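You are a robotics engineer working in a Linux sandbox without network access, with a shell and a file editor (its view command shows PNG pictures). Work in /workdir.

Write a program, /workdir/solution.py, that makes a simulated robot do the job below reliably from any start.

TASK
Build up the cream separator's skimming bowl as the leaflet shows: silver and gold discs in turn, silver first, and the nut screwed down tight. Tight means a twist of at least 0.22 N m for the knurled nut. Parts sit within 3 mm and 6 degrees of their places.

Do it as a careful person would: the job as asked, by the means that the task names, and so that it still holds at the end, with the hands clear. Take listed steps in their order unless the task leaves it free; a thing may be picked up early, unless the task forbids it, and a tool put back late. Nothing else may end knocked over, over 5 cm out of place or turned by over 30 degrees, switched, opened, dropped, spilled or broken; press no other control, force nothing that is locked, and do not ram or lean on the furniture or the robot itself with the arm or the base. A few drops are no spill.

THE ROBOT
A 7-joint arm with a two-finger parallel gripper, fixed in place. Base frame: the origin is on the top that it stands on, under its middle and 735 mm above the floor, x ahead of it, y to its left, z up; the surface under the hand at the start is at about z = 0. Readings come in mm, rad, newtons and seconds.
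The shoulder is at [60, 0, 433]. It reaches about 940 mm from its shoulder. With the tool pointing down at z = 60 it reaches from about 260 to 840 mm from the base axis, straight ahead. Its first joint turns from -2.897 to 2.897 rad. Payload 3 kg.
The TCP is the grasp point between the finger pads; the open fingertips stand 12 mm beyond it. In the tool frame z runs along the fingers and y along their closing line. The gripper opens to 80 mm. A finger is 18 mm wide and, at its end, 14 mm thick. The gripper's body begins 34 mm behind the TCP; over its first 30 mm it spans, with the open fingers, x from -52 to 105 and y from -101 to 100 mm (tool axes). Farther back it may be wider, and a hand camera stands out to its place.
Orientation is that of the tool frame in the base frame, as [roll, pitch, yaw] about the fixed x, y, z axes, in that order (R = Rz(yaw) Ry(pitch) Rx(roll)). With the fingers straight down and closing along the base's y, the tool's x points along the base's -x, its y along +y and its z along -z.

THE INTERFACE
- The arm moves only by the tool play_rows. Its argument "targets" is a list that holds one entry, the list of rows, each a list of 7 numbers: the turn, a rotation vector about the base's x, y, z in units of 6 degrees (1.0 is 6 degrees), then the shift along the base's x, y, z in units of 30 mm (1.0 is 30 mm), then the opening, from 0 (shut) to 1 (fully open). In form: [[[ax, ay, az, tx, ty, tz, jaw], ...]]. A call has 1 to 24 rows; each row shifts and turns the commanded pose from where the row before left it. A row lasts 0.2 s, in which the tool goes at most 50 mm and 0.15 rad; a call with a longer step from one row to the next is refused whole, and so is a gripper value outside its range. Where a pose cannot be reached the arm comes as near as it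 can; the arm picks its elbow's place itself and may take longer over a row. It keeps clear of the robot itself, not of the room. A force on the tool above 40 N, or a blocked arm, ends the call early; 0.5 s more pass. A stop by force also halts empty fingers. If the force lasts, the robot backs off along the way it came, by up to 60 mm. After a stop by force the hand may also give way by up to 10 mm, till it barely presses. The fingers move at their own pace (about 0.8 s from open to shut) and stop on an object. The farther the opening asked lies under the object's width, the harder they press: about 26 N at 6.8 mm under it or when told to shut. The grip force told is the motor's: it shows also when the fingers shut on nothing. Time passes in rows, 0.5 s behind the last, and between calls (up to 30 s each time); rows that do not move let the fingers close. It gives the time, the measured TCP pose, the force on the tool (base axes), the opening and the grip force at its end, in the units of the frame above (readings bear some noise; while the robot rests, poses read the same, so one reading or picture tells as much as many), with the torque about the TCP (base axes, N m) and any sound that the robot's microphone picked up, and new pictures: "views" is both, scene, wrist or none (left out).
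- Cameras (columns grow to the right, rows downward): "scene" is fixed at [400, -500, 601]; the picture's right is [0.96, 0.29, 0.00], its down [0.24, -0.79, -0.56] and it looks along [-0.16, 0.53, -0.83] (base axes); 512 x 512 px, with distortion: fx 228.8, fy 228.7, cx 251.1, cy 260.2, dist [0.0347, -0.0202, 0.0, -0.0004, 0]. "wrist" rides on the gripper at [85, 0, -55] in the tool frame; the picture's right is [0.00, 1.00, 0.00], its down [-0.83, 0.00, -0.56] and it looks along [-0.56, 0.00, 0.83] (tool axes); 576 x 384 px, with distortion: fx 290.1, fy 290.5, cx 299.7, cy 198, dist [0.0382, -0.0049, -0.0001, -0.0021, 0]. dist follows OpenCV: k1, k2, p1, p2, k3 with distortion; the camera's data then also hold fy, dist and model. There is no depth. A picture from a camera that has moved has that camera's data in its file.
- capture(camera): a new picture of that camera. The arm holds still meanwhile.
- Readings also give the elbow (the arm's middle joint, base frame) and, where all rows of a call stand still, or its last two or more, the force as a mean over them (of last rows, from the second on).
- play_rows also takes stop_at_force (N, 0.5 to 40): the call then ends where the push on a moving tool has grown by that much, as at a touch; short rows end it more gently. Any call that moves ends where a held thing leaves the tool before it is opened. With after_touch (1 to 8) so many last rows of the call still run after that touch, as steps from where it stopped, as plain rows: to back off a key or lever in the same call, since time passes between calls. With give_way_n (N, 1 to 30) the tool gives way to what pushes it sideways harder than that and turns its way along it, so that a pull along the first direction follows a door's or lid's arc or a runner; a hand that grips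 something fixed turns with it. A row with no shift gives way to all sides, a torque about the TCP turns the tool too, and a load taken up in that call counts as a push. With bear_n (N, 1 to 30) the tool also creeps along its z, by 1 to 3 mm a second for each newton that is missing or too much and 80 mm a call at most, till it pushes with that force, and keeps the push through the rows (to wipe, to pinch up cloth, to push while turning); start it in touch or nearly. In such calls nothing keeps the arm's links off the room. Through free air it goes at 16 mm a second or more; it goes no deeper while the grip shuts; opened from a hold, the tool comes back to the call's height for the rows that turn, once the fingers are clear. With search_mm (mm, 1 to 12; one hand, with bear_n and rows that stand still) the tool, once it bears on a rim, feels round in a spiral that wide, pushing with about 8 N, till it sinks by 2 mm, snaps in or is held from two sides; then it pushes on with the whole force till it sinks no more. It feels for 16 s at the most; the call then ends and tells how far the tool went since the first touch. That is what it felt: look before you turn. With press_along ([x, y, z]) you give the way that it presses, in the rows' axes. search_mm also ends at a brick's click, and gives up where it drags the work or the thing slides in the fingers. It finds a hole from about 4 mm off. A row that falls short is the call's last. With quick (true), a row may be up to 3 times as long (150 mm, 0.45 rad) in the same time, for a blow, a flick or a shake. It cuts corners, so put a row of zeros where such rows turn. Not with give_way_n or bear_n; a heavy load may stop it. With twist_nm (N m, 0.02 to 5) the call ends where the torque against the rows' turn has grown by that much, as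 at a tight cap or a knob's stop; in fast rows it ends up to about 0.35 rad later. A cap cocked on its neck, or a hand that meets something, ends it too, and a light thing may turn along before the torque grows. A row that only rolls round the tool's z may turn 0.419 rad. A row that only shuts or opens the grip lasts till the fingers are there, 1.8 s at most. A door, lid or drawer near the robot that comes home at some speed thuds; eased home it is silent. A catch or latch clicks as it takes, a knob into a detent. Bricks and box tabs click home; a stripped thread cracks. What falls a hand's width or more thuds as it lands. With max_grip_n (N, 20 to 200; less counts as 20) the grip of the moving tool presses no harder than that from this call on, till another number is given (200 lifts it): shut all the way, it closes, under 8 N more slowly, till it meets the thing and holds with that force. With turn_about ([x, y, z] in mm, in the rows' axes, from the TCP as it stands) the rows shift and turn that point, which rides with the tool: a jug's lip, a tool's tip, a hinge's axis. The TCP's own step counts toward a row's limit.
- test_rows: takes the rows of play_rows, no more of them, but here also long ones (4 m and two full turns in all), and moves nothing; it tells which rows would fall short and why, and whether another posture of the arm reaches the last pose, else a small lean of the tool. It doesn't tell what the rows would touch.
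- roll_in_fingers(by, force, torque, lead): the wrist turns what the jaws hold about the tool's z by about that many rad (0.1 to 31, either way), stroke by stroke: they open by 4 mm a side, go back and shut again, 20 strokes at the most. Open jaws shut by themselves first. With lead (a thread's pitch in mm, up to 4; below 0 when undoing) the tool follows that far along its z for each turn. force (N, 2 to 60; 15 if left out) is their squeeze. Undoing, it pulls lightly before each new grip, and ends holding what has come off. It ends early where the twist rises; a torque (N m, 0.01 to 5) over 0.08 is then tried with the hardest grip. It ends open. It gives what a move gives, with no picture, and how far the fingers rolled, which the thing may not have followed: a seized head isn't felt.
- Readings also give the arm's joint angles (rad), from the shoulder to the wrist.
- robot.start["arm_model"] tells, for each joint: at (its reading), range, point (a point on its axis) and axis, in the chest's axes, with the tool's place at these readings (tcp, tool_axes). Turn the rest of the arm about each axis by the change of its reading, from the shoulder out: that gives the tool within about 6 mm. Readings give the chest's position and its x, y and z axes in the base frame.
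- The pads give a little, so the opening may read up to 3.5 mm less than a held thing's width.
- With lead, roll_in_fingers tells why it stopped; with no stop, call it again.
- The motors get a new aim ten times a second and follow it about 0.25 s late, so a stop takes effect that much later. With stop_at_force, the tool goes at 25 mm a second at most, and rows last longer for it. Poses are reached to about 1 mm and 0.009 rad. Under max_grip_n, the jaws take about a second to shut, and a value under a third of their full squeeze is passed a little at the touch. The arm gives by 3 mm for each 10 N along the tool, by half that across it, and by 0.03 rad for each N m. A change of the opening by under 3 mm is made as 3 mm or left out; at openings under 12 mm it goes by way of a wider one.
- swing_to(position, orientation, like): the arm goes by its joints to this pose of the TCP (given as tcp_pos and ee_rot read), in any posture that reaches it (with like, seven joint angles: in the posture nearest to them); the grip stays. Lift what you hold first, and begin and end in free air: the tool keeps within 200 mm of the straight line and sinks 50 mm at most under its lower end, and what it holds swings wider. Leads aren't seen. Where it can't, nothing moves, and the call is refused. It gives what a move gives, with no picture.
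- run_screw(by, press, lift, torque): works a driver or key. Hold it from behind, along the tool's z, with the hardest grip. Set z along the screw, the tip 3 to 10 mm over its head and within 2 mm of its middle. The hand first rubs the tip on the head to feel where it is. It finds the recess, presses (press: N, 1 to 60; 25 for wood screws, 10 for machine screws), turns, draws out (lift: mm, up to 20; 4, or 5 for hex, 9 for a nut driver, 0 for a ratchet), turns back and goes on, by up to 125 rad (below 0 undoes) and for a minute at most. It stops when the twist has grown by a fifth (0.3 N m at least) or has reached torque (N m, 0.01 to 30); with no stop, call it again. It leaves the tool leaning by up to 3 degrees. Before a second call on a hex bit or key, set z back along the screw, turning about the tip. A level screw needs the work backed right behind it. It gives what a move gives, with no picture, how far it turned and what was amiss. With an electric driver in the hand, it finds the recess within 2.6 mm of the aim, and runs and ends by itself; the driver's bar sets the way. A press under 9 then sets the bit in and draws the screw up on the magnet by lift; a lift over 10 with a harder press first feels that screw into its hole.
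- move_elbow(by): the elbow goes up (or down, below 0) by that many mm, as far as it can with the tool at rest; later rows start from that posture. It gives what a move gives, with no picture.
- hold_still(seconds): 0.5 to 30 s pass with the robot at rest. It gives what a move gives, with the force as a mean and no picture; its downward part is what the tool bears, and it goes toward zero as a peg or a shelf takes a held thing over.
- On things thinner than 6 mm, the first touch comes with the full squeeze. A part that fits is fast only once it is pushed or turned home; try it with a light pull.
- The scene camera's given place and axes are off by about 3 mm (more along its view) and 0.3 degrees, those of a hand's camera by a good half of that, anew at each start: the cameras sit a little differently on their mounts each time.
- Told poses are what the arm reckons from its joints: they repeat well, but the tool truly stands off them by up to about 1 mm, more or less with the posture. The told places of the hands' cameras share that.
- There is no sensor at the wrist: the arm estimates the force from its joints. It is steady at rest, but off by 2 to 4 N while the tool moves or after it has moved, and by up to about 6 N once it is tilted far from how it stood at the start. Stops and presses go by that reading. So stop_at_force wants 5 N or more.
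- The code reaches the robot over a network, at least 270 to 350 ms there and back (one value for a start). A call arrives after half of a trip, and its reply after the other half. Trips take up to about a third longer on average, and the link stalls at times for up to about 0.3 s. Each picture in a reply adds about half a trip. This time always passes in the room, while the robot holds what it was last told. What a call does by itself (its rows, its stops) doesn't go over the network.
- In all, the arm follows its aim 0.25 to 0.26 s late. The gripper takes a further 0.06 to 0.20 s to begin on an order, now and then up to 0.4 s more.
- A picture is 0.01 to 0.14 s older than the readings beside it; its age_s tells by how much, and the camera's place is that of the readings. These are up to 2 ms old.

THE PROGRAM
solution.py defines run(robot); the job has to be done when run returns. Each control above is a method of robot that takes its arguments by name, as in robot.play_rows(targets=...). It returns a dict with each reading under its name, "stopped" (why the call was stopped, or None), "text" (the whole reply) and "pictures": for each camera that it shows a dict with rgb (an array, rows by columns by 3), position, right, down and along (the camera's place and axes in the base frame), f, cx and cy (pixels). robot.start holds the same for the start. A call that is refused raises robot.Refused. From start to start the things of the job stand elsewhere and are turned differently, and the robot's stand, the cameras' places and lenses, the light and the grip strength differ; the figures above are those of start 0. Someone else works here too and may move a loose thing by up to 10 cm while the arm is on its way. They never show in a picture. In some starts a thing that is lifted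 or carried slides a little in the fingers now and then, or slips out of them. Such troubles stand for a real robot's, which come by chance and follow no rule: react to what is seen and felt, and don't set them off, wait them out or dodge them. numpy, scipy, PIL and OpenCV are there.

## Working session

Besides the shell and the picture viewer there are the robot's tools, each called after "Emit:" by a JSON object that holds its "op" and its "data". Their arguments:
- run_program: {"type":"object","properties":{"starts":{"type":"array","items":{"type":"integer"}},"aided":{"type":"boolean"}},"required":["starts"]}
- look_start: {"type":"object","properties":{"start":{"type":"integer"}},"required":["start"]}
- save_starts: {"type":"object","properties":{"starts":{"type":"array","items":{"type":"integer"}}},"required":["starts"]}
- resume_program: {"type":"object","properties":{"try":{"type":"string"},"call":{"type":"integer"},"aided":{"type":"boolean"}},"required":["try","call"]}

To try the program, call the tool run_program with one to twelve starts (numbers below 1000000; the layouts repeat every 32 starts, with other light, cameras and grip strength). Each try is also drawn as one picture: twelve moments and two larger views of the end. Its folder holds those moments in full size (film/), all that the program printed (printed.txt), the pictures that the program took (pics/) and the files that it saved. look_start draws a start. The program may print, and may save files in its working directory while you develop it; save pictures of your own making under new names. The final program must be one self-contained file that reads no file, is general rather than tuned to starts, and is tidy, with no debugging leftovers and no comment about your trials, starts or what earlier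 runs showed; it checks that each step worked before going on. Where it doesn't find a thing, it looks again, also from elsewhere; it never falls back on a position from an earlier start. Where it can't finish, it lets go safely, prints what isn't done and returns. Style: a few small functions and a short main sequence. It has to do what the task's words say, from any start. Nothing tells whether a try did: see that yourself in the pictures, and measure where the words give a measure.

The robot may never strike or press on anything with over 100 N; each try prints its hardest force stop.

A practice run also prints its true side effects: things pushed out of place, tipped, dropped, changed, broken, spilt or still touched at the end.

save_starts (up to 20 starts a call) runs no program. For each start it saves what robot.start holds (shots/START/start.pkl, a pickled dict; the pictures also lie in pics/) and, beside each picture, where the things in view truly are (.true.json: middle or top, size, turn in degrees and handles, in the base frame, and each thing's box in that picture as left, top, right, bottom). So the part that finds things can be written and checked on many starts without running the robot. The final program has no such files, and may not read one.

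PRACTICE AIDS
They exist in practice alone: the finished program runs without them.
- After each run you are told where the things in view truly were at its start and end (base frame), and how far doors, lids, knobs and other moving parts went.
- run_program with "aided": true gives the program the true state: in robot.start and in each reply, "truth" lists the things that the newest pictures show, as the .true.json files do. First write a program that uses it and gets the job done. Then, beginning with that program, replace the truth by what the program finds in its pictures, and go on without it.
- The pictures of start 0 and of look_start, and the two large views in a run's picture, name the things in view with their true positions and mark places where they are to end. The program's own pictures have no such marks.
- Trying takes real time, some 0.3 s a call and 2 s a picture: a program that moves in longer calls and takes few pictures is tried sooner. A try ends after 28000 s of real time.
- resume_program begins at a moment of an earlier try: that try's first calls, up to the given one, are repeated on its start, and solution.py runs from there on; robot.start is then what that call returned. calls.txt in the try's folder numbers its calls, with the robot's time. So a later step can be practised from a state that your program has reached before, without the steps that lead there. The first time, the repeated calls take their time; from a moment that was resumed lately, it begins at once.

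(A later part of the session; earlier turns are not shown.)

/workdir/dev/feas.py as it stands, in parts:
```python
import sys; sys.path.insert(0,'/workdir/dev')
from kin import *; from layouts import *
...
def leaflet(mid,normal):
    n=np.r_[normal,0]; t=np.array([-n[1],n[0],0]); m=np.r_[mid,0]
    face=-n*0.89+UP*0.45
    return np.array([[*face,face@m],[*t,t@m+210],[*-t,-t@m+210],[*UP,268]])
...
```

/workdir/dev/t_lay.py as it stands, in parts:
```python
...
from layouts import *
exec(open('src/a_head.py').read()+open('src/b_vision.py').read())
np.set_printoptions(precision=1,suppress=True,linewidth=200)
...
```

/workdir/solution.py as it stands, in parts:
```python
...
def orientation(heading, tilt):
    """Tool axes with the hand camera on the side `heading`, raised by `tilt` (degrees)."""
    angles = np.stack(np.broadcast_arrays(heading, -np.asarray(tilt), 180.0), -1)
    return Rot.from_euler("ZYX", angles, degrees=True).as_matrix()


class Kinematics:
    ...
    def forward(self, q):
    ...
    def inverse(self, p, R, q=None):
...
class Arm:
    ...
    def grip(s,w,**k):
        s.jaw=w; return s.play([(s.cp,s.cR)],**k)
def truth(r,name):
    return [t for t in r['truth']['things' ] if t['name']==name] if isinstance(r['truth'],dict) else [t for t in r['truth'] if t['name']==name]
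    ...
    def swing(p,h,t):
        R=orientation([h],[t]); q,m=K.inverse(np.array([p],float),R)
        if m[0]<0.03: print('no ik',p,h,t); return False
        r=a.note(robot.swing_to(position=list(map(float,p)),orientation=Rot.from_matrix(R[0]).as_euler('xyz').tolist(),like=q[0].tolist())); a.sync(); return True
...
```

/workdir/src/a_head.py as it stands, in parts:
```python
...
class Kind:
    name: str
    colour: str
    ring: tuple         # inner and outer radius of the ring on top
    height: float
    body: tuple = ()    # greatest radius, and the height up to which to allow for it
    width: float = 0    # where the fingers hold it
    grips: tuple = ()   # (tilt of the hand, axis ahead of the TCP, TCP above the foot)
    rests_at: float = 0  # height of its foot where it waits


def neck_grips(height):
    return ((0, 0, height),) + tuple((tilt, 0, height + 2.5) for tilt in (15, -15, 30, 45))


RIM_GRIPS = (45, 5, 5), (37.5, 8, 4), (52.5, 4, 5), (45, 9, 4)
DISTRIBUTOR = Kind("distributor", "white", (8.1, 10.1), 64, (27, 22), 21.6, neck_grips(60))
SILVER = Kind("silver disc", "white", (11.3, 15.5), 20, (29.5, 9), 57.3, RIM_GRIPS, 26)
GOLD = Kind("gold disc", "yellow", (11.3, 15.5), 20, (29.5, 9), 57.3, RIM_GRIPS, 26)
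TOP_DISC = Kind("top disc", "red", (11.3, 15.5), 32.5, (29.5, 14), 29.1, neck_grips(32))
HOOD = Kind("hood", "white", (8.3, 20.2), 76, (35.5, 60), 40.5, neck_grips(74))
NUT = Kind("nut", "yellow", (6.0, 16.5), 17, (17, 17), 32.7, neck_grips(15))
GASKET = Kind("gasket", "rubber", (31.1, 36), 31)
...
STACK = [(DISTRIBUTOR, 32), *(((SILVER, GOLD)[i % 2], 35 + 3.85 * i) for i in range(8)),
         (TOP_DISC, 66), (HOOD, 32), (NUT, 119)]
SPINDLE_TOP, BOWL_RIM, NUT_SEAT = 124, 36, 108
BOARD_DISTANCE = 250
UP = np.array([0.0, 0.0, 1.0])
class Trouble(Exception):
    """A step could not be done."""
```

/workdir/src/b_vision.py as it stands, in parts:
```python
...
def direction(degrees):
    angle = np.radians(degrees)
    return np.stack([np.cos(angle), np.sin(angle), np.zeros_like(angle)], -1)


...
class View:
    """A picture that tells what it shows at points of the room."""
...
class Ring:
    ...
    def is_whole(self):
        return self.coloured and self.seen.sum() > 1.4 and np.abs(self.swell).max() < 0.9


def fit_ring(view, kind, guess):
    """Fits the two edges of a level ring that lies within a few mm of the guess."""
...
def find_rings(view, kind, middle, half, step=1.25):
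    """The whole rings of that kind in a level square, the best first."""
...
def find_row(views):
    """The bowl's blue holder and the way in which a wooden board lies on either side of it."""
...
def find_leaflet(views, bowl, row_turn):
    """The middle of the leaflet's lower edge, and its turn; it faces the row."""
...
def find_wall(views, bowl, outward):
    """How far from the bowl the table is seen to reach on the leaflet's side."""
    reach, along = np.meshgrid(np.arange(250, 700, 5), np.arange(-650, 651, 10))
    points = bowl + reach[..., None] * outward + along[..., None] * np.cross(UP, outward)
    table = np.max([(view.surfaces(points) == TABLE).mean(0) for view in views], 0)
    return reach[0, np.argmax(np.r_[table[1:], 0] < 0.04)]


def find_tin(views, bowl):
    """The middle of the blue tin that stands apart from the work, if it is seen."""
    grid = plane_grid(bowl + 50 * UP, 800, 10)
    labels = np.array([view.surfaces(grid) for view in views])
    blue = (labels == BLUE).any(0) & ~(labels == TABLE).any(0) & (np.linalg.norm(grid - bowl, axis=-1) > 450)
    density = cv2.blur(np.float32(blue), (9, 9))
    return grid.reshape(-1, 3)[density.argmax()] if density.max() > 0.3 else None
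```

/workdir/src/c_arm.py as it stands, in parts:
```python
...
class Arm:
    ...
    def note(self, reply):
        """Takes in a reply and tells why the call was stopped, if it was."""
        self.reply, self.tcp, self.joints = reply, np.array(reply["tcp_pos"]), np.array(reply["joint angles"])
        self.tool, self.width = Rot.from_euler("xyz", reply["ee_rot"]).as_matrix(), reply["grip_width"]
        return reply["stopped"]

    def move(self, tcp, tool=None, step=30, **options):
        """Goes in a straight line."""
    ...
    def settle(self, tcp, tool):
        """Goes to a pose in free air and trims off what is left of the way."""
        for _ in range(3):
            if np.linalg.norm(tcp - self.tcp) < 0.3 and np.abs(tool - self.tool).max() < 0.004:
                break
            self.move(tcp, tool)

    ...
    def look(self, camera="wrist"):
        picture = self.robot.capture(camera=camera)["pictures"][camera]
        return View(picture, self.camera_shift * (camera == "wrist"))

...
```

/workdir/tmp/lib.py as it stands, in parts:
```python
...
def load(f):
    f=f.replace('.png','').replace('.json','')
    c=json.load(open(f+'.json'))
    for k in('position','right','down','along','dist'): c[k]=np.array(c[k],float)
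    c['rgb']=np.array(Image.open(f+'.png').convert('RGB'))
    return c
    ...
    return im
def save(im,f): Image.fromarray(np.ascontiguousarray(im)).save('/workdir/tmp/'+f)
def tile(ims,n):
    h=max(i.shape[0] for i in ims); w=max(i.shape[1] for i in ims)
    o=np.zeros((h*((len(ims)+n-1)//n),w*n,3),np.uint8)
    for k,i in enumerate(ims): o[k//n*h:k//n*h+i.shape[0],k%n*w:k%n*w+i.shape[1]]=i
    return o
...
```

```bash
cd /workdir; python - <<'EOF'
s=open('src/a_head.py').read()
s=s.replace("""    body: tuple = ()    # greatest radius, and the height up to which to allow for it
""","""    body: tuple = ()    # (radius, height) of cylinders that cover it
""")
s=s.replace("64, (27, 22), 21.6","64, ((27, 22), (11, 64)), 21.6").replace("20, (29.5, 9), 57.3","20, ((29.5, 9), (23, 20)), 57.3").replace("32.5, (29.5, 14), 29.1","32.5, ((29.5, 14), (20, 33)), 29.1").replace("76, (35.5, 60), 40.5","76, ((35.5, 60), (23, 76)), 40.5").replace("17, (17, 17), 32.7","17, ((17, 17),), 32.7")
s=s.replace("""    rests_at: float = 0  # height of its foot where it waits
""","""    rests_at: float = 0  # height of its foot where it waits

    @property
    def opening(self):
        return min(self.width + 22, 73)
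""")
open('src/a_head.py','w').write(s)
EOF
cat > src/d_bench.py <<'EOF'


# ---------------------------------------------------------------- the bench

LOOK_DOWN = (25, 54, 300), (10, 50, 310), (40, 50, 290), (55, 110, 270)


@dataclass(eq=False)
class Part:
    kind: Kind
    top: np.ndarray


@dataclass
class Held:
    kind: Kind
    grip: tuple
    top: np.ndarray     # middle of its ring, in tool axes

    def outline(self):
        level, radius = orientation(0, self.grip[0]), self.kind.body[0][0]
        rims = [(radius - 7) * direction(np.arange(0, 360, 30.0)) - (self.kind.height - z) * UP for z in (7, self.kind.body[0][1])]
        return [(*point, 7) for point in np.vstack(rims) @ level + self.top]


@dataclass
class Plan:
    cost: float
    grip: tuple
    tcp: np.ndarray
    tool: np.ndarray
    above: np.ndarray   # posture straight above the pose


def block(middle, turn, half_length, half_width, low, high):
    """An upright block as rows (outward normal, offset)."""
    normals = np.vstack([direction(turn + np.array([0.0, 180, 90, 270])), UP, -UP])
    return np.c_[normals, normals @ [*middle[:2], 0] + [half_length, half_length, half_width, half_width, high, -low]]


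class Bench:
    """Where everything stands, and how the arm gets about between it."""

    def __init__(self, arm, views):
        self.arm, self.parts, self.filled = arm, [], BOWL_RIM
        self.posts = [(*arm.model.base[:2], 80, 520), (-170, 172, 30, 1200)]
        self.map_fixtures(views)

    def map_fixtures(self, views):
        (x, y, self.turn), _ = find_row(views)
        self.bowl = np.array([x, y, 0])
        (x, y, turn), _ = find_leaflet(views, self.bowl, self.turn)
        self.leaflet = block([x, y, 0] + 96 * direction(turn - 90), turn, 212, 98, 0, 268)
        face = 0.89 * direction(turn + 90) + 0.45 * UP
        self.leaflet = np.vstack([self.leaflet, [*face, face @ [x, y, 0]]])
        row = direction(self.turn)
        outward = np.cross(row, UP) * np.sign(np.cross(row, UP) @ ([x, y, 0] - self.bowl))
        wall = np.array([[*-outward, -(outward @ self.bowl + find_wall(views, self.bowl, outward) - 30)]])
        self.solids = [self.leaflet, wall, block([-30, 42], 0, 176, 175, 65, 100), block(self.bowl, self.turn, 66, 50, 0, 22)]
        self.solids += [block(self.bowl + side * BOARD_DISTANCE * row, self.turn, 76, 76, 0, 7) for side in (-1, 1)]
        self.solids.append(np.array([[*UP, -6]]))
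        tin = find_tin(views, self.bowl)
        if tin is not None:
            self.solids.append(block(tin, self.turn, 80, 80, 0, 140))
        log('fixtures', self.bowl, self.turn, (x, y, turn), wall, tin)  # dev

    def rings(self, view, kind, middle, half):
        """Tops of the parts of that kind in view, leaving out the leaflet's drawings."""
        tops = []
        for ring in find_rings(view, kind, [*middle[:2], kind.rests_at + kind.height], half):
            ray = np.linspace(view.position, ring.centre, 100)
            if (ray @ self.leaflet[:, :3].T - self.leaflet[:, 3]).max(1).min() > 0:
                tops.append(ring.centre)
        return tops

    def obstacles(self, skip=None):
        """Upright cylinders (x, y, radius, top) round all but `skip`: a part, or the bowl."""
        posts = list(self.posts)
        if skip is not self.bowl:
            posts += [(*self.bowl[:2], 41, self.filled), (*self.bowl[:2], 11, SPINDLE_TOP)]
        for part in self.parts:
            if part is not skip:
                posts += [(*part.top[:2], radius, part.top[2] - part.kind.height + z) for radius, z in part.kind.body]
        return np.array(posts)

    def gaps(self, joints, balls, posts):
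        """How near the arm comes to anything, for each posture."""
        tcp, tool, points, _ = self.arm.model.forward(joints)
        links = np.stack([points[:, 5], 0.7 * points[:, 5] + 0.3 * points[:, 3], points[:, 3]], 1)
        centres = np.concatenate([tcp[:, None] + balls[:, :3] @ tool.transpose(0, 2, 1), links], 1)
        side = np.linalg.norm(centres[:, :, None, :2] - posts[:, :2], axis=-1) - posts[:, 2]
        over = centres[:, :, None, 2] - posts[:, 3]
        gap = np.where((side > 0) & (over > 0), np.hypot(side, over), np.maximum(side, over)).min(-1)
        for planes in self.solids:
            gap = np.minimum(gap, (centres @ planes[:, :3].T - planes[:, 3]).max(-1))
        return (gap - np.r_[balls[:, 3], 75, 70, 70]).min(1)

    def plan(self, foot, grips, opening=80, lift=0, skip=None, wish=None):
        """The best way to bring the hand down to a part's foot; earlier grips and the wished heading count for more."""
        heading, choice = (a.ravel() for a in np.meshgrid(np.arange(0, 360, 7.5), np.arange(len(grips))))
        tilt, ahead, height = np.array(grips, float)[choice].T
        tcp, tool = foot - ahead[:, None] * direction(heading) + height[:, None] * UP, orientation(heading, tilt)
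        low, spare = self.arm.model.inverse(tcp, tool)
        high, spare_above = self.arm.model.inverse(tcp + lift * UP, tool, low)
        spare, balls, posts = np.minimum(spare, spare_above), self.arm.outline(opening), self.obstacles(skip)
        gap = np.min([self.gaps(joints, balls, posts) for joints in (low, (low + high) / 2, high)], 0)
        cost = (0.4 * choice + (choice > 0) - np.minimum(gap, 16) / 5 - 5 * np.minimum(spare, 0.3)
                - np.minimum(np.minimum(low, high)[:, 5], 0.4) + 0.1 * np.abs(high - self.arm.joints).sum(1))
        if wish is not None:
            cost += np.abs((heading - wish + 180) % 360 - 180) / 20
        cost[(spare < 0.04) | (gap < 2.5)] = np.inf
        best = cost.argmin()
        log('plan', foot, grips[choice[best]], 'h', heading[best], 'gap', gap[best], 'spare', spare[best], 'n', np.isfinite(cost).sum())  # dev
        return Plan(cost[best], grips[choice[best]], tcp[best], tool[best], high[best]) if cost[best] < np.inf else None

    def is_free(self, start, goal, balls, posts, margin):
        joints = np.linspace(start, goal, int(np.abs(goal - start).max() / 0.03) + 3)
        tcp = self.arm.model.forward(joints)[0]
        return tcp[:, 2].min() > min(tcp[0, 2], tcp[-1, 2]) - 40 and self.gaps(joints, balls, posts).min() > margin

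    def route(self, goal):
        """Postures that lead to the goal without touching anything, by as small a detour as will do."""
        start, balls, posts, random = self.arm.joints, self.arm.outline(), self.obstacles(), np.random.default_rng(0)
        margin = min(20, self.gaps(np.array([start, goal]), balls, posts).min() - 3)
        for size in np.linspace(0, 0.8, 600):
            count = int(abs(goal[0] - start[0]) / 1.1) if size == 0 else random.integers(1, 3)
            shares = np.sort(random.random(count)) if size else (np.arange(count) + 1) / (count + 1)
            detour = size * random.normal(size=7) * [0.3, 1, 0, 1, 0.3, 0.7, 0]
            stops = [np.clip(start + share * (goal - start) + detour, *(self.arm.model.limits + [0.05, -0.05]).T) for share in shares]
            legs = list(zip([start] + stops, stops + [goal]))
            if all(abs(b[0] - a[0]) < 1.3 and self.is_free(a, b, balls, posts, margin) for a, b in legs):
                log('route', len(stops), 'size', size, 'margin', margin) if size else 0  # dev
                return stops + [goal]
        raise Trouble("there is no free way for the arm")

    def travel(self, goal):
        """Tells whether the arm got there without a stop."""
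        return not any(self.arm.swing(joints) for joints in self.route(goal))

    def look_at(self, point, grips=LOOK_DOWN, wish=None):
        plan = self.plan(point, grips, wish=wish)
        return self.arm.look() if plan and self.travel(plan.above) else None
EOF
cat > src/e_task.py <<'EOF'


# ---------------------------------------------------------------- getting to know the bench

def azimuth(arm, point):
    x, y = (point - arm.model.base)[:2]
    return np.degrees(np.arctan2(y, x))


def look_around(arm, point):
    """Pictures to the left, ahead and to the right, from high above a point."""
    turn = azimuth(arm, point)
    reach = np.clip(np.linalg.norm((point - arm.model.base)[:2]), 390, 560)
    tcp = np.tile(arm.model.base + reach * direction(turn) + 390 * UP, (3, 1))
    views = []
    for joints in arm.model.inverse(tcp, orientation(turn + np.array([280, 180, 80]), 0))[0]:
        arm.swing(joints)
        views.append(arm.look())
    return views


def wanted(bench, kind):
    """How many parts of that kind are still to be built in."""
    return sum(other is kind for other, _ in bench.todo)


def take_stock(bench, view):
    """Notes every part that a picture shows."""
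    for kind in {kind for kind, _ in bench.todo}:
        for top in bench.rings(view, kind, view.position, 1.2 * view.position[2])[:wanted(bench, kind)]:
            if np.linalg.norm((top - bench.bowl)[:2]) < 45:
                continue
            known = [part for part in bench.parts if part.kind is kind]
            same = [part for part in known if np.linalg.norm(part.top - top) < 30 or wanted(bench, kind) == 1]
            if same:
                same[0].top = top
            elif len(known) < wanted(bench, kind):
                bench.parts.append(Part(kind, top))


def missing(bench):
    return [kind for kind in dict(bench.todo) if sum(part.kind is kind for part in bench.parts) < wanted(bench, kind)]


def search(bench, first=()):
    """Looks from one place after another till every part is found."""
    along, across = direction(bench.turn), direction(bench.turn + 90)
    spots = [bench.bowl + a * along + c * across for a, c in
             ((0, 0), (-280, 0), (280, 0), (200, 190), (-200, 190), (-200, -190), (200, -190), (480, 0), (-480, 0))]
    for wish in (None, bench.turn, bench.turn + 180):
        for spot in [*first, *spots]:
            if not missing(bench):
                return
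            view = bench.look_at(spot * [1, 1, 0], wish=wish)
            if view:
                take_stock(bench, view)
    if missing(bench):
        raise Trouble(f"the {missing(bench)[0].name} is not to be found")


def calibrate(bench):
    """Finds the bowl's axis and the hand camera's true place, from the gasket seen from four sides."""
    rows, places = [np.c_[np.zeros((3, 2)), 0.15 * np.eye(3)]], [np.zeros(3)]
    for attempt in range(8):
        wish = azimuth(bench.arm, bench.bowl) + 90 * attempt + 45 * (attempt > 3)
        view = bench.look_at(bench.bowl, [((0, 45)[attempt % 2], 0, 165)], wish)
        rings = find_rings(view, GASKET, bench.bowl + GASKET.height * UP, 80) if view else []
        if rings:
            ray = rings[0].centre - view.position
            rows.append(np.c_[np.eye(2), -np.c_[np.eye(2), -ray[:2] / ray[2]] @ view.axes.T])
            places.append(rings[0].centre[:2])
        if len(rows) > 4:
            fit = np.linalg.lstsq(np.vstack(rows), np.concatenate(places), rcond=None)[0]
            bench.bowl[:2], bench.arm.camera_shift = fit[:2], fit[2:]
            log('calibrated', fit, 'res', np.vstack(rows) @ fit - np.concatenate(places))  # dev
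            return
    raise Trouble("the bowl bottom is not to be seen")


def survey(arm):
    views = [View(arm.robot.start["pictures"]["scene"])]
    arm.move(np.r_[arm.tcp[:2], 390])
    if find_row(views)[1] < 0.25:
        views += look_around(arm, arm.tcp) + [arm.look("scene")]
    holder, score = find_row(views)
    if score < 0.25:
        raise Trouble("the bowl's holder is not to be found")
    views += look_around(arm, np.r_[holder[:2], 0])
    bench = Bench(arm, views)
    bench.todo = list(STACK)
    for side in (-1, 1):
        views += filter(None, [bench.look_at(bench.bowl + side * 270 * direction(bench.turn))])
    bench.map_fixtures(views)
    for view in views[1:]:
        take_stock(bench, view)
    log('stock', [(p.kind.name, p.top) for p in bench.parts])  # dev
    search(bench)
    calibrate(bench)
    return bench


# ---------------------------------------------------------------- building

HOVER, CLOSE = 95, 36


def plan_grasp(bench, part, wish=None):
    """A way to take the part in a grip that also works at the bowl."""
    kind = part.kind
    grips = [grip for grip in kind.grips if plan_placing(bench, kind, grip)]
    return grips and bench.plan(part.top - kind.height * UP, grips, kind.opening, HOVER, part, wish)


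def plan_placing(bench, kind, grip):
    foot = max(bench.todo[0][1], BOWL_RIM + 18 - grip[2])
    return bench.plan(bench.bowl + foot * UP, [grip], kind.opening, SPINDLE_TOP + 20 - foot, bench.bowl)


def see_again(bench, part):
    """Looks whether the part is still where it was, and notes what has moved."""
    view, before = bench.arm.look(), part.top
    take_stock(bench, view)
    ring = fit_ring(view, part.kind, part.top)
    log('again', part.kind.name, before, ring.centre, ring.seen, ring.swell, ring.coloured, truth_near(bench.arm, ring.centre))  # dev
    if ring.is_whole():
        part.top = ring.centre
    else:
        bench.parts.remove(part)
        search(bench, [before])
    return ring.is_whole() and np.linalg.norm(part.top - before) < 7


def pick_up(bench, kind):
    arm = bench.arm
    for _ in range(6):
        plans = [(plan, part) for part in bench.parts if part.kind is kind and (plan := plan_grasp(bench, part))]
        if not plans:
            raise Trouble(f"the hand cannot get at the {kind.name}")
        plan, part = min(plans, key=lambda pair: pair[0].cost)
        offset = plan.tcp - part.top
        arm.grip(kind.opening)
        if not bench.travel(plan.above) or not see_again(bench, part):
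            continue
        arm.move(part.top + offset + CLOSE * UP, plan.tool)
        if see_again(bench, part):
            arm.move(part.top + offset + 6 * UP, plan.tool, step=10, stop_at_force=10)
            arm.settle(part.top + offset, plan.tool)
            top = (part.top - arm.tcp) @ arm.tool
            arm.grip(0)
            if abs(arm.width - kind.width) < 3:
                arm.held = Held(kind, plan.grip, top)
                in_hand(arm, 'closed')  # dev
                bench.parts.remove(part)
                if part.top[2] > kind.height + 5:
                    bench.posts.append((*part.top[:2], 13, 50))
                arm.move(arm.tcp + 30 * UP, step=15)
                arm.move(arm.tcp + (HOVER - 30) * UP)
                return
            arm.grip(kind.opening)
        if arm.tcp[2] < plan.tcp[2] + HOVER - 5:
            arm.move(np.r_[arm.tcp[:2], plan.tcp[2] + HOVER])
    raise Trouble(f"the {kind.name} could not be gripped")


def in_hand(arm, label=''):
    """Where the held part's ring is seen, in tool axes."""
    view = arm.look()
    ring = fit_ring(view, arm.held.kind, arm.tcp + arm.tool @ arm.held.top)
    top = (ring.centre - arm.tcp) @ arm.tool
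    log('in hand', label, arm.held.top, top, ring.seen, ring.swell, ring.coloured, 'truth', truth_in_tool(arm, ring.centre))  # dev
    return top


def put_on(bench, kind, seat):
    arm = bench.arm
    plan = plan_placing(bench, kind, arm.held.grip)
    if not bench.travel(plan.above):
        raise Trouble("stopped on the way")
    arm.held.top = in_hand(arm, 'hover')
    tcp = bench.bowl + max(seat, BOWL_RIM + 18 - plan.grip[2]) * UP + kind.height * UP - plan.tool @ arm.held.top
    arm.settle(np.r_[tcp[:2], arm.tcp[2] - 10], plan.tool)
    stopped = arm.move(tcp - 3 * UP, step=5, stop_at_force=8)
    log('PUT', kind.name, 'short by', arm.tcp[2] - tcp[2], 'side', (arm.tcp - tcp)[:2], arm.reply['contact_force'], stopped)  # dev
    if arm.tcp[2] - tcp[2] > 3:
        arm.look()  # dev
        raise Trouble("stuck")
    arm.grip(kind.opening - 5)
    arm.held = None
    arm.move(np.r_[arm.tcp[:2], 165])
    arm.look()  # dev
    log('placed', truth_near(arm, bench.bowl + (seat + kind.height) * UP))  # dev
    bench.filled = max(bench.filled, seat + kind.body[0][1])
    bench.todo.pop(0)


def run(robot):
    arm = Arm(robot)
    try:
        bench = survey(arm)
        while bench.todo:
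            kind, seat = bench.todo[0]
            pick_up(bench, kind)
            put_on(bench, kind, seat)
    except Trouble as trouble:
        print("Not done:", trouble)
    finish_log(arm)  # dev
EOF
cat > src/z_dev.py <<'EOF'


_LOG = open('log.txt', 'w')
_T = [0, 0]
def _fmt(x):
    if isinstance(x, dict):
        _T[0] = x['t']
        extra = [l for l in x['text'].split('\n') if l.split(':')[0] not in ('t','tcp_pos','ee_rot','contact_force','torque','grip_width','finger_force','joint angles','elbow','chest position','chest axes',"joints allow a turn about the tool's z of",'truth','pictures','mean force','stopped','stops so far')]
        return f"at {x['tcp_pos']} F{x['contact_force']} w{x['grip_width']} {x['stopped'] or ''} {extra or ''}"
    if isinstance(x, np.ndarray): return str(np.round(x.astype(float), 2).tolist()).replace(', ', ' ')
    if isinstance(x, (float, np.floating)): return f'{x:.2f}'
    if isinstance(x, (list, tuple)): return '(' + ' '.join(map(_fmt, x)) + ')'
    return str(x)
def log(*a):
    line = ' '.join(map(_fmt, a)); print(f'{_T[0]:.0f}', line, file=_LOG, flush=True)
_look = Arm.look
def _look2(self, camera='wrist'):
    reply = self.robot.capture(camera=camera); self.truth = reply.get('truth') or []
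    return View(reply['pictures'][camera], self.camera_shift * (camera == 'wrist'))
Arm.look = _look2
def _near(arm, p):
    c = [(np.linalg.norm(np.r_[t['centre'][:2], t['foot_top_z'][1]] - p), i) for i, t in enumerate(getattr(arm, 'truth', []))]
    return arm.truth[min(c)[1]] if c and min(c)[0] < 60 else None
def truth_near(arm, p):
    t = _near(arm, p)
    return t and (t['name'], t['centre'], t['tilt'], t['foot_top_z'])
def truth_in_tool(arm, p):
    t = _near(arm, p)
    return t and ((np.array(t['centre']) + UP * arm.held.kind.height / 2 - arm.tcp) @ arm.tool, t['tilt'])
def finish_log(arm):
    print('end t', _T[0])
EOF
cat > build.sh <<'EOF'
#!/bin/bash
# usage: build.sh [final]
cd /workdir
if [ "$1" = final ]; then cat src/[a-e]_*.py | grep -v '# dev$' > solution.py; else cat src/[a-e]_*.py src/z_dev.py $2 > solution.py; fi
python -m py_compile solution.py && wc -l solution.py
EOF
chmod +x build.sh; ./build.sh
```

```text
716 solution.py
```

Emit:
{"op": "run_program", "data": {"starts": [8], "aided": true}}

```text
start 8: the program ran to its end; ended at 119 s after 59 calls; force stops 0; side effects: porch sep core is still touched; picture: runs/012_start8/film.png
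truly, at the start (base frame, mm): milk distributor middle [142.0, 499.0, 32.0], turned 52.0 degrees; silver disc middle [285.0, 675.0, 36.0], turned -90.0 degrees; silver disc middle [375.0, 675.0, 36.0], turned -90.0 degrees; silver disc middle [285.0, 585.0, 36.0], turned -90.0 degrees; silver disc middle [375.0, 585.0, 36.0], turned -90.0 degrees; gold disc middle [285.0, 175.0, 36.0], turned -90.0 degrees; gold disc middle [375.0, 175.0, 36.0], turned -90.0 degrees; gold disc middle [285.0, 85.0, 36.0], turned -90.0 degrees; gold disc middle [375.0, 85.0, 36.0], turned -90.0 degrees; top disc middle [90.0, 336.0, 16.0], turned -174.0 degrees; bowl hood middle [218.0, 313.0, 38.0], turned -2.0 degrees; knurled nut middle [208.0, 398.0, 9.0], turned 51.0 degrees; bowl bottom middle [330.0, 380.0, 66.0], turned -90.0 degrees; skimming bowl leaflet middle [552.0, 273.0, 133.0], turned -88.0 degrees
truly, at the end (base frame, mm): milk distributor middle [330.0, 385.0, 156.0], turned 19.0 degrees; silver disc middle [285.0, 675.0, 36.0], turned -90.0 degrees; silver disc middle [375.0, 675.0, 36.0], turned -90.0 degrees; silver disc middle [285.0, 585.0, 36.0], turned -90.0 degrees; silver disc middle [375.0, 585.0, 36.0], turned -90.0 degrees; gold disc middle [285.0, 175.0, 36.0], turned -90.0 degrees; gold disc middle [285.0, 85.0, 36.0], turned -90.0 degrees; top disc middle [90.0, 336.0, 16.0], turned -174.0 degrees; bowl hood middle [218.0, 313.0, 38.0], turned -2.0 degrees; knurled nut middle [208.0, 398.0, 9.0], turned 51.0 degrees; bowl bottom middle [330.0, 380.0, 66.0], turned -90.0 degrees; skimming bowl leaflet middle [552.0, 273.0, 133.0], turned -88.0 degrees
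Not done: stuck
end t 117.9
```

```bash
cd /workdir; grep -v " plan " runs/012_start8/log.txt | cut -c1-260
```

```text
1 move [324.2 342.7 390.0] at [323.6, 342.5, 390.2] F[-1.4, -0.8, 0.8] w80.1  
6 swing [336.33 369.75 390.0] at [336.4, 369.4, 390.0] F[0.2, 0.4, 0.9] w80.1   [0.93 -0.21 0.0 2.42 -0.0 0.93 -1.75]
10 swing [336.33 369.75 390.0] at [336.0, 369.5, 389.7] F[-1.2, -1.0, 0.7] w80.1   [0.93 -0.21 0.0 2.41 -0.0 0.93 0.0]
14 swing [336.33 369.75 390.0] at [336.3, 369.6, 390.0] F[-0.3, -1.3, 1.3] w80.1   [0.93 -0.21 0.0 2.42 -0.0 0.93 1.75]
14 fixtures [335.88 382.5 0.0] 89.91 (457.89 269.81 91.95) [[-1.0 0.0 -0.0 -750.31]] [695.88 -247.5 50.0]
20 swing [387.64 126.47 300.0] at [387.3, 126.2, 300.1] F[0.5, 0.2, 0.3] w80.1   [0.35 -0.13 0.0 2.54 0.04 1.16 0.06]
23 swing [386.17 631.83 300.0] at [385.7, 631.9, 300.1] F[0.6, -1.2, 0.8] w80.1   [0.99 0.69 0.0 1.41 0.47 1.17 1.17]
23 fixtures [328.39 381.64 0.0] 89.58 (458.27 268.65 92.13) [[-1.0 0.01 -0.0 -745.56]] [698.39 -258.36 50.0]
23 stock ((silver disc [378.33 584.75 46.0]) (silver disc [289.46 584.69 46.0]) (silver disc [378.25 673.54 46.0]) (gold disc [289.02 175.2 46.0]) (nut [213.7 399.99 17.0]) (hood [223.43 311.12 76.0]) (gold disc [378.07 86.33 46.0]) (gold disc [378.12 175.19 4
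33 swing [382.39 381.64 300.0] at [382.6, 381.2, 300.6] F[-0.3, 0.4, 0.0] w80.1   [0.77 0.2 0.0 2.13 0.33 1.15 0.58]
37 swing [376.21 80.98 300.0] at [376.5, 80.3, 299.9] F[0.6, -0.6, 0.9] w80.1   [0.14 -0.23 0.0 2.67 0.24 1.1 0.38]
43 swing [377.23 634.63 300.0] at [377.9, 634.0, 300.0] F[2.9, -1.5, -0.3] w80.1   [1.01 0.65 0.0 1.49 0.5 1.08 1.28]
48 swing [193.87 583.04 300.0] at [194.0, 582.5, 300.1] F[-0.5, -1.5, 0.8] w80.1   [1.24 0.38 0.0 1.89 0.47 1.07 0.96]
57 swing [328.39 381.64 165.0] at [328.1, 381.4, 164.9] F[0.9, -1.0, 1.0] w80.1   [0.96 0.31 0.0 2.5 0.0 0.33 -3.1]
57 route 2 size 0.00 margin 20
61 swing [336.18 355.27 152.78] at [336.4, 355.0, 152.1] F[0.5, -1.0, -0.1] w80.1   [0.83 0.35 0.06 2.44 0.27 0.51 -1.99]
63 swing [331.41 349.57 149.18] at [331.6, 349.4, 148.8] F[1.6, 0.1, -0.6] w80.1   [0.8 0.37 0.04 2.4 0.55 0.65 -1.13]
66 swing [328.39 381.64 165.0] at [328.4, 381.5, 164.9] F[0.9, -1.8, -0.4] w80.1   [0.75 0.42 0.0 2.32 1.07 0.92 0.5]
66 route 1 size 0.02 margin 20
69 swing [344.83 381.3 176.32] at [344.7, 381.4, 176.1] F[-1.3, -0.8, 0.5] w80.1   [0.93 0.3 0.0 2.47 0.11 0.38 0.09]
70 swing [328.39 381.64 165.0] at [328.2, 382.0, 165.0] F[-0.5, -1.7, 0.8] w80.1   [0.96 0.31 0.0 2.5 0.0 0.33 0.04]
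70 route 1 size 0.02 margin 20
73 swing [324.43 389.79 172.27] at [325.1, 390.1, 172.4] F[-2.2, -1.3, 2.1] w80.1   [1.14 0.4 -0.0 2.3 -0.89 0.87 -0.43]
74 swing [328.39 381.64 165.0] at [327.9, 381.5, 164.7] F[-1.7, 1.2, 3.0] w80.1   [1.17 0.44 0.0 2.29 -0.99 0.96 -0.5]
74 route 1 size 0.01 margin 20
77 swing [308.28 380.24 148.85] at [308.1, 380.7, 149.0] F[-1.8, -1.0, 2.4] w80.1   [1.11 0.42 0.01 2.32 -0.76 0.8 -1.16]
81 swing [328.39 381.64 165.0] at [328.3, 381.7, 165.3] F[0.0, -0.7, 0.4] w80.1   [0.96 0.31 0.0 2.5 0.0 0.33 -3.36]
88 swing [328.39 381.64 165.0] at [328.4, 382.0, 165.2] F[2.1, -1.3, 0.2] w80.1   [0.79 0.57 0.0 2.02 0.47 1.25 0.34]
91 swing [328.39 381.64 165.0] at [328.0, 381.3, 164.8] F[-0.9, -0.5, 0.8] w80.1   [0.96 0.31 0.0 2.5 0.0 0.33 -0.74]
91 calibrated [330.57 379.44 -0.64 -4.06 -0.61] res [-0.1 -0.61 -0.09 -0.07 0.09 -0.03 0.09 0.04 -0.05 0.06 -0.13]
93 move [328.0 381.3 164.8] at [328.1, 381.3, 164.7] F[-0.9, -0.5, 0.8] w44.1  
95 swing [146.19 499.92 155.0] at [146.1, 500.2, 154.7] F[0.2, -2.0, 1.4] w44.1   [1.4 0.41 0.0 2.35 0.0 0.37 -0.69]
95 again distributor [146.19 499.92 64.0] [143.88 496.99 64.0] [1.0 0.96] [-0.32 -0.22] True (milk distributor (142.00 499.00 32.00) 0 (0.00 64.00))
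98 move [143.88 496.99 96.0] at [144.0, 496.5, 96.3] F[-0.4, -1.4, 1.5] w44.1  
98 again distributor [143.88 496.99 64.0] [144.05 495.66 64.0] [1.0 1.0] [-0.36 -0.47] True (milk distributor (142.00 499.00 32.00) 0 (0.00 64.00))
101 move [144.05 495.66 66.0] at [143.9, 495.7, 65.9] F[0.2, -1.0, 0.9] w44.1  
102 move [144.05 495.66 60.0] at [143.9, 496.2, 60.1] F[0.1, -0.9, 1.0] w44.1  
103 move [144.05 495.66 60.0] at [144.5, 495.7, 60.0] F[0.2, -0.6, 0.5] w44.1  
104 move [144.05 495.66 60.0] at [144.8, 495.9, 60.0] F[0.0, -0.6, 0.8] w44.1  
106 move [144.8 495.9 60.0] at [144.6, 495.9, 60.0] F[0.1, -0.7, 0.8] w21.0  
106 in hand closed [-0.14 0.78 -4.0] [2.51 0.35 -3.99] [0.92 0.88] [-0.48 -0.8] True truth ([-3.47 -0.16 -4.01] 0)
108 move [144.6 495.9 90.0] at [144.0, 495.2, 89.8] F[1.0, -1.0, 1.2] w21.0  
109 move [144.0 495.2 154.8] at [144.1, 494.9, 154.6] F[-0.1, -0.4, -0.3] w21.0  
109 route 1 size 0.02 margin 18.22
111 swing [322.94 407.18 216.5] at [323.2, 406.9, 216.5] F[-0.8, -0.2, 0.3] w21.0   [0.99 0.2 0.0 2.49 -0.01 0.41 -0.62]
112 swing [330.57 379.44 204.0] at [330.9, 379.8, 203.8] F[-0.3, -0.3, 0.7] w21.0   [0.95 0.2 0.0 2.51 0.0 0.43 -0.62]
112 in hand hover [-0.14 0.78 -4.0] [2.27 -0.2 -4.01] [0.98 0.75] [-0.48 -0.77] True truth ([-4.21 -0.1 -4.19] 0)
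114 move [330.36 381.7 193.8] at [330.1, 381.6, 194.3] F[0.1, 1.3, 0.9] w21.0  
115 move [330.36 381.7 193.8] at [330.1, 381.1, 193.4] F[-0.1, 1.2, 1.2] w21.0  
116 move [330.36 381.7 193.8] at [330.5, 382.3, 194.5] F[-0.1, 1.3, 1.5] w21.0  
118 move [330.36 381.7 88.99] at [330.2, 382.4, 182.8] F[-0.9, -0.7, 0.2] w21.0 stopped in row 4: the force on the tool changed by as much as was asked; the commanded pose now lies on the row's line, as far along as the tool got ["stopped in row 4: the force o
118 PUT distributor short by 90.81 side [-0.16 0.7] (-0.90 -0.70 0.20) stopped in row 4: the force on the tool changed by as much as was asked; the commanded pose now lies on the row's line, as far along as the tool got
```

```bash
cd /workdir; cat > dev/common.py <<'EOF'
import sys,glob,json,time; sys.path.insert(0,'/workdir/tmp'); sys.path.insert(0,'/workdir/dev')
from lib import load,project,save,tile,rect
exec(''.join(open(f).read() for f in sorted(glob.glob('/workdir/src/[a-e]_*.py'))))
def log(*a): pass
np.set_printoptions(precision=2,suppress=True,linewidth=200)
def pics(run,cam='wrist'): return sorted(glob.glob(f'/workdir/runs/{run}/pics/*{cam}.png'))
def sheet(fs,n=4,k=0.7,name='a.png',crop=None):
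    ims=[]
    for f in fs:
        im=load(f)['rgb']
        if crop: im=im[crop[0]:crop[1],crop[2]:crop[3]]
        im=cv2.resize(im,None,fx=k,fy=k,interpolation=cv2.INTER_AREA); cv2.putText(im,f.split('/')[-3][4:]+' '+f.split('/')[-1][:3],(3,15),0,0.5,(255,255,0),1); ims.append(im)
    save(tile(ims,n),name)
EOF
python -c "
exec(open('dev/common.py').read())
fs=pics('012_start8')[1:17]; sheet(fs)
for f in fs:
    v=View(load(f)); r=fit_ring(v,GASKET,[330,380,31]); d=fit_ring(v,DISTRIBUTOR,[144,498,64]); print(f[-13:],r,d)
"
```

```text
004_wrist.png Ring(centre=array([326.16, 381.13,  31.  ]), seen=array([0.94, 0.94]), swell=array([-0.24, -0.12]), coloured=False) Ring(centre=array([141.9 , 496.36,  64.  ]), seen=array([0.46, 0.27]), swell=array([ 0.44, -0.55]), coloured=np.True_)
006_wrist.png Ring(centre=array([332.91, 383.64,  31.  ]), seen=array([0.94, 0.94]), swell=array([-0.37, -0.23]), coloured=True) Ring(centre=array([146.23, 501.16,  64.  ]), seen=array([1.  , 0.92]), swell=array([-1.02,  0.72]), coloured=np.True_)
009_wrist.png Ring(centre=array([333.89, 376.31,  31.  ]), seen=array([1., 1.]), swell=array([-0.17, -0.18]), coloured=True) Ring(centre=array([144., 498.,  64.]), seen=array([0., 0.]), swell=array([0., 0.]), coloured=np.False_)
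012_wrist.png Ring(centre=array([333.41, 379.26,  31.  ]), seen=array([0.92, 0.92]), swell=array([-0.37, -0.34]), coloured=True) Ring(centre=array([144., 498.,  64.]), seen=array([0., 0.]), swell=array([0., 0.]), coloured=np.False_)
014_wrist.png Ring(centre=array([334.  , 380.58,  31.  ]), seen=array([0.9 , 0.79]), swell=array([-0.44, -0.38]), coloured=True) Ring(centre=array([148.77, 499.47,  64.  ]), seen=array([1., 1.]), swell=array([-0.76,  0.4 ]), coloured=np.True_)
017_wrist.png Ring(centre=array([333.62, 379.91,  31.  ]), seen=array([1.  , 0.94]), swell=array([-0.2 , -0.51]), coloured=True) Ring(centre=array([144., 498.,  64.]), seen=array([0., 0.]), swell=array([0., 0.]), coloured=np.False_)
019_wrist.png Ring(centre=array([333.33, 377.37,  31.  ]), seen=array([0.94, 0.92]), swell=array([-0.27, -0.38]), coloured=True) Ring(centre=array([144., 498.,  64.]), seen=array([0., 0.]), swell=array([0., 0.]), coloured=np.False_)
022_wrist.png Ring(centre=array([333.94, 379.76,  31.  ]), seen=array([0.92, 0.9 ]), swell=array([-0.37, -0.29]), coloured=True) Ring(centre=array([148.49, 498.81,  64.  ]), seen=array([1.  , 0.96]), swell=array([-0.71,  0.43]), coloured=np.True_)
024_wrist.png Ring(centre=array([332.98, 381.46,  31.  ]), seen=array([0.48, 0.5 ]), swell=array([-0.75, -0.22]), coloured=False) Ring(centre=array([146.19, 499.92,  64.  ]), seen=array([1.  , 0.98]), swell=array([-0.84,  0.43]), coloured=np.True_)
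028_wrist.png Ring(centre=array([328.42, 375.35,  31.  ]), seen=array([0.88, 0.77]), swell=array([-0.16, -0.61]), coloured=True) Ring(centre=array([144., 498.,  64.]), seen=array([0., 0.]), swell=array([0., 0.]), coloured=np.False_)
033_wrist.png Ring(centre=array([332.  , 379.37,  31.  ]), seen=array([1.  , 0.94]), swell=array([-0.42, -0.91]), coloured=True) Ring(centre=array([148.5 , 495.18,  64.  ]), seen=array([0.73, 0.58]), swell=array([-0.67,  0.02]), coloured=np.True_)
037_wrist.png Ring(centre=array([332.86, 383.32,  31.  ]), seen=array([0.85, 0.65]), swell=array([-0.22, -0.41]), coloured=True) Ring(centre=array([144., 498.,  64.]), seen=array([0., 0.]), swell=array([0., 0.]), coloured=np.False_)
041_wrist.png Ring(centre=array([329.47, 379.46,  31.  ]), seen=array([0.98, 0.94]), swell=array([-0.51, -0.97]), coloured=True) Ring(centre=array([144., 498.,  64.]), seen=array([0., 0.]), swell=array([0., 0.]), coloured=np.False_)
045_wrist.png Ring(centre=array([329.42, 375.04,  31.  ]), seen=array([0.88, 0.73]), swell=array([-0.24, -0.56]), coloured=True) Ring(centre=array([144., 498.,  64.]), seen=array([0., 0.]), swell=array([0., 0.]), coloured=np.False_)
048_wrist.png Ring(centre=array([331.7 , 380.51,  31.  ]), seen=array([0.98, 0.96]), swell=array([-0.5 , -0.92]), coloured=True) Ring(centre=array([148.13, 496.17,  64.  ]), seen=array([1., 1.]), swell=array([-0.58,  0.06]), coloured=np.True_)
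050_wrist.png Ring(centre=array([329.28, 383.97,  31.  ]), seen=array([0.9 , 0.81]), swell=array([-0.19, -0.49]), coloured=True) Ring(centre=array([144.04, 499.97,  64.  ]), seen=array([0.83, 0.38]), swell=array([-0.89,  0.53]), coloured=np.True_)
```

View /workdir/tmp/a.png

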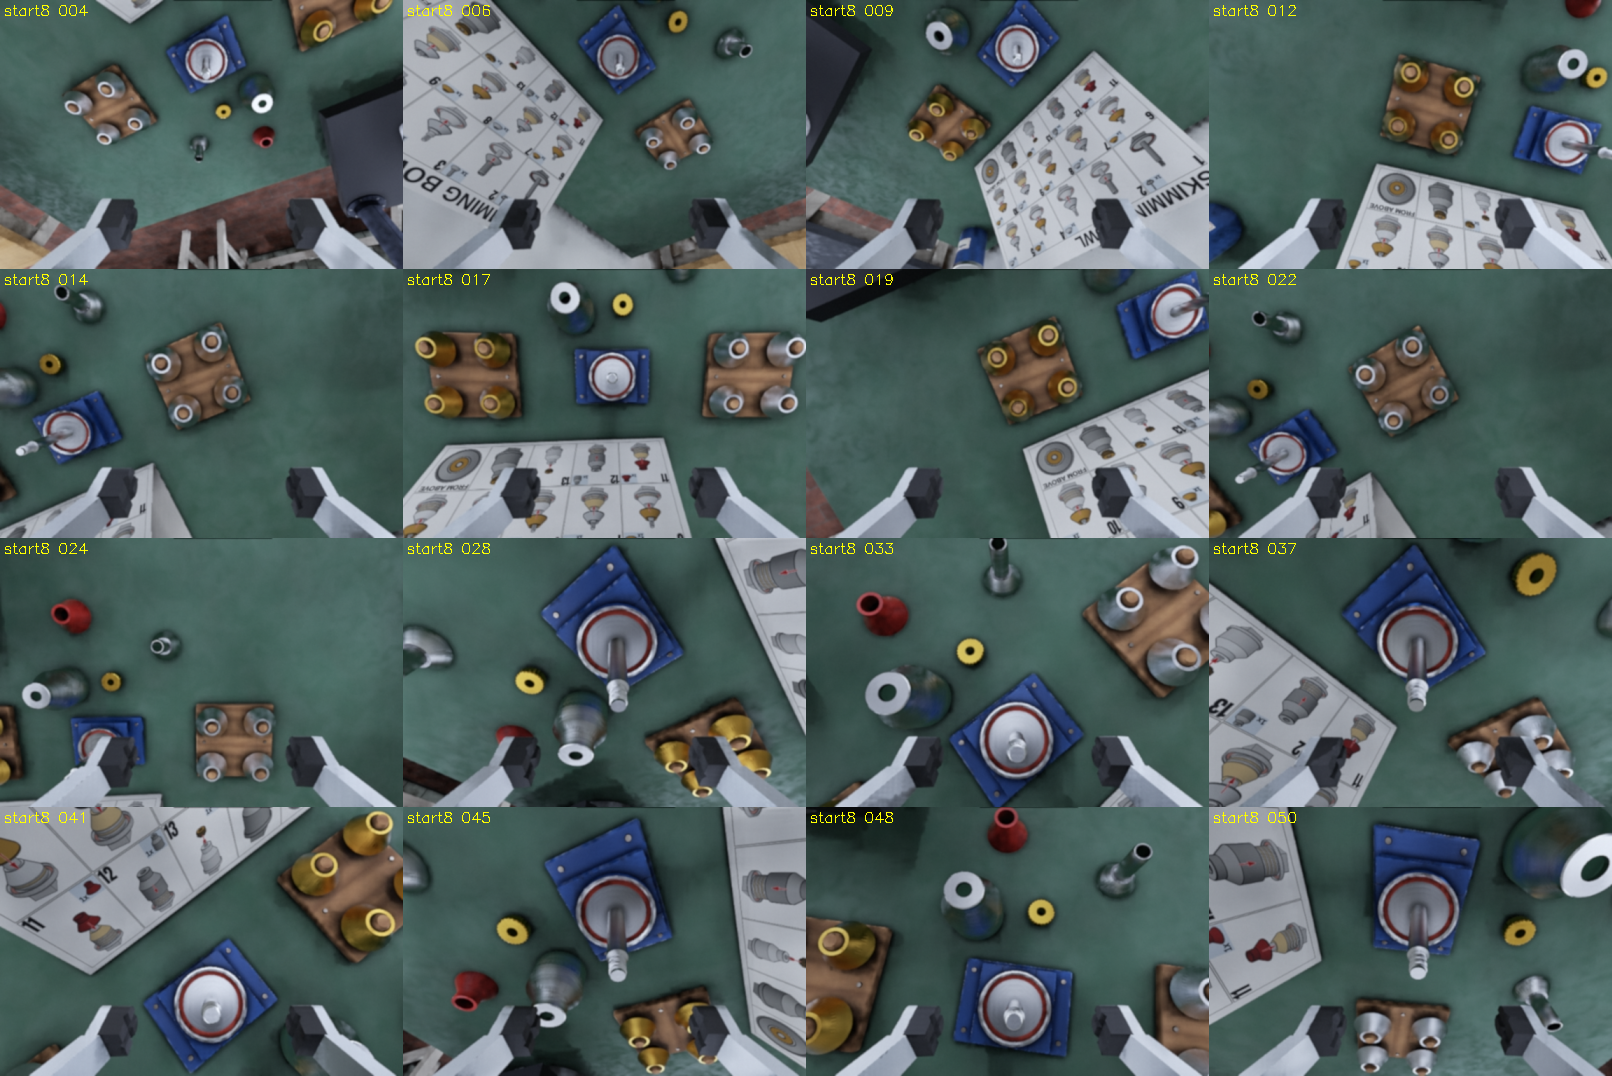

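```bash
cd /workdir; cat > dev/x_trim.py <<'EOF'

def run(robot):
    arm=Arm(robot); arm.move(np.r_[arm.tcp[:2],390])
    def row(d,n=1,**k):
        arm.note(robot.play_rows(targets=[[[0,0,0,*(np.array(d)/30/n).tolist(),1]]*n],**k))
        log(d,n,'err',arm.tcp-p,np.degrees(Rot.from_matrix(arm.tool@R.T).as_rotvec()),arm.reply['contact_force'])
    for h,t in((230,0),(300,45)):
        R=orientation([h],[t]); p=np.array([330,380,200.]); q=arm.model.inverse(p[None],R)[0][0]; R=R[0]; arm.swing(q)
        for i in range(3): row([0,0,0])
        for d in([0.5,0,0],[0.5,0,0],[-0.5,0,0],[-0.5,0,0],[0,0.5,0],[0,0.5,0],[0,-1,0],[0,0,0]):
            p=p+d; row(d)
        for d in([0,0,-10],[0,0,0],[0,0,-10],[0,0,-10],[0,0,30],[0,0,0]):
            p=p+d; row(d,2)
        for d in([0,0,-10],[0,0,-10],[0,0,-10],[0,0,-10],[0,0,0]):
            p=p+d; row(d,2,stop_at_force=8)
EOF
./build.sh dev dev/x_trim.py
```

```text
731 solution.py
```

Emit:
{"op": "run_program", "data": {"starts": [8]}}

```text
start 8: the program ran to its end; ended at 57 s after 47 calls; force stops 0; side effects: none; picture: runs/013_start8/film.png
truly, at the start (base frame, mm): milk distributor middle [142.0, 499.0, 32.0], turned 52.0 degrees; silver disc middle [285.0, 675.0, 36.0], turned -90.0 degrees; silver disc middle [375.0, 675.0, 36.0], turned -90.0 degrees; silver disc middle [285.0, 585.0, 36.0], turned -90.0 degrees; silver disc middle [375.0, 585.0, 36.0], turned -90.0 degrees; gold disc middle [285.0, 175.0, 36.0], turned -90.0 degrees; gold disc middle [375.0, 175.0, 36.0], turned -90.0 degrees; gold disc middle [285.0, 85.0, 36.0], turned -90.0 degrees; gold disc middle [375.0, 85.0, 36.0], turned -90.0 degrees; top disc middle [90.0, 336.0, 16.0], turned -174.0 degrees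; bowl hood middle [218.0, 313.0, 38.0], turned -2.0 degrees; knurled nut middle [208.0, 398.0, 9.0], turned 51.0 degrees; bowl bottom middle [330.0, 380.0, 66.0], turned -90.0 degrees; skimming bowl leaflet middle [552.0, 273.0, 133.0], turned -88.0 degrees
truly, at the end (base frame, mm): milk distributor middle [142.0, 499.0, 32.0], turned 52.0 degrees; silver disc middle [285.0, 675.0, 36.0], turned -90.0 degrees; silver disc middle [375.0, 675.0, 36.0], turned -90.0 degrees; silver disc middle [285.0, 585.0, 36.0], turned -90.0 degrees; silver disc middle [375.0, 585.0, 36.0], turned -90.0 degrees; gold disc middle [285.0, 175.0, 36.0], turned -90.0 degrees; gold disc middle [375.0, 175.0, 36.0], turned -90.0 degrees; gold disc middle [285.0, 85.0, 36.0], turned -90.0 degrees; gold disc middle [375.0, 85.0, 36.0], turned -90.0 degrees; top disc middle [90.0, 336.0, 16.0], turned -174.0 degrees; bowl hood middle [218.0, 313.0, 38.0], turned -2.0 degrees; knurled nut middle [208.0, 398.0, 9.0], turned 51.0 degrees; bowl bottom middle [330.0, 380.0, 66.0], turned -90.0 degrees; skimming bowl leaflet middle [552.0, 273.0, 133.0], turned -88.0 degrees
```

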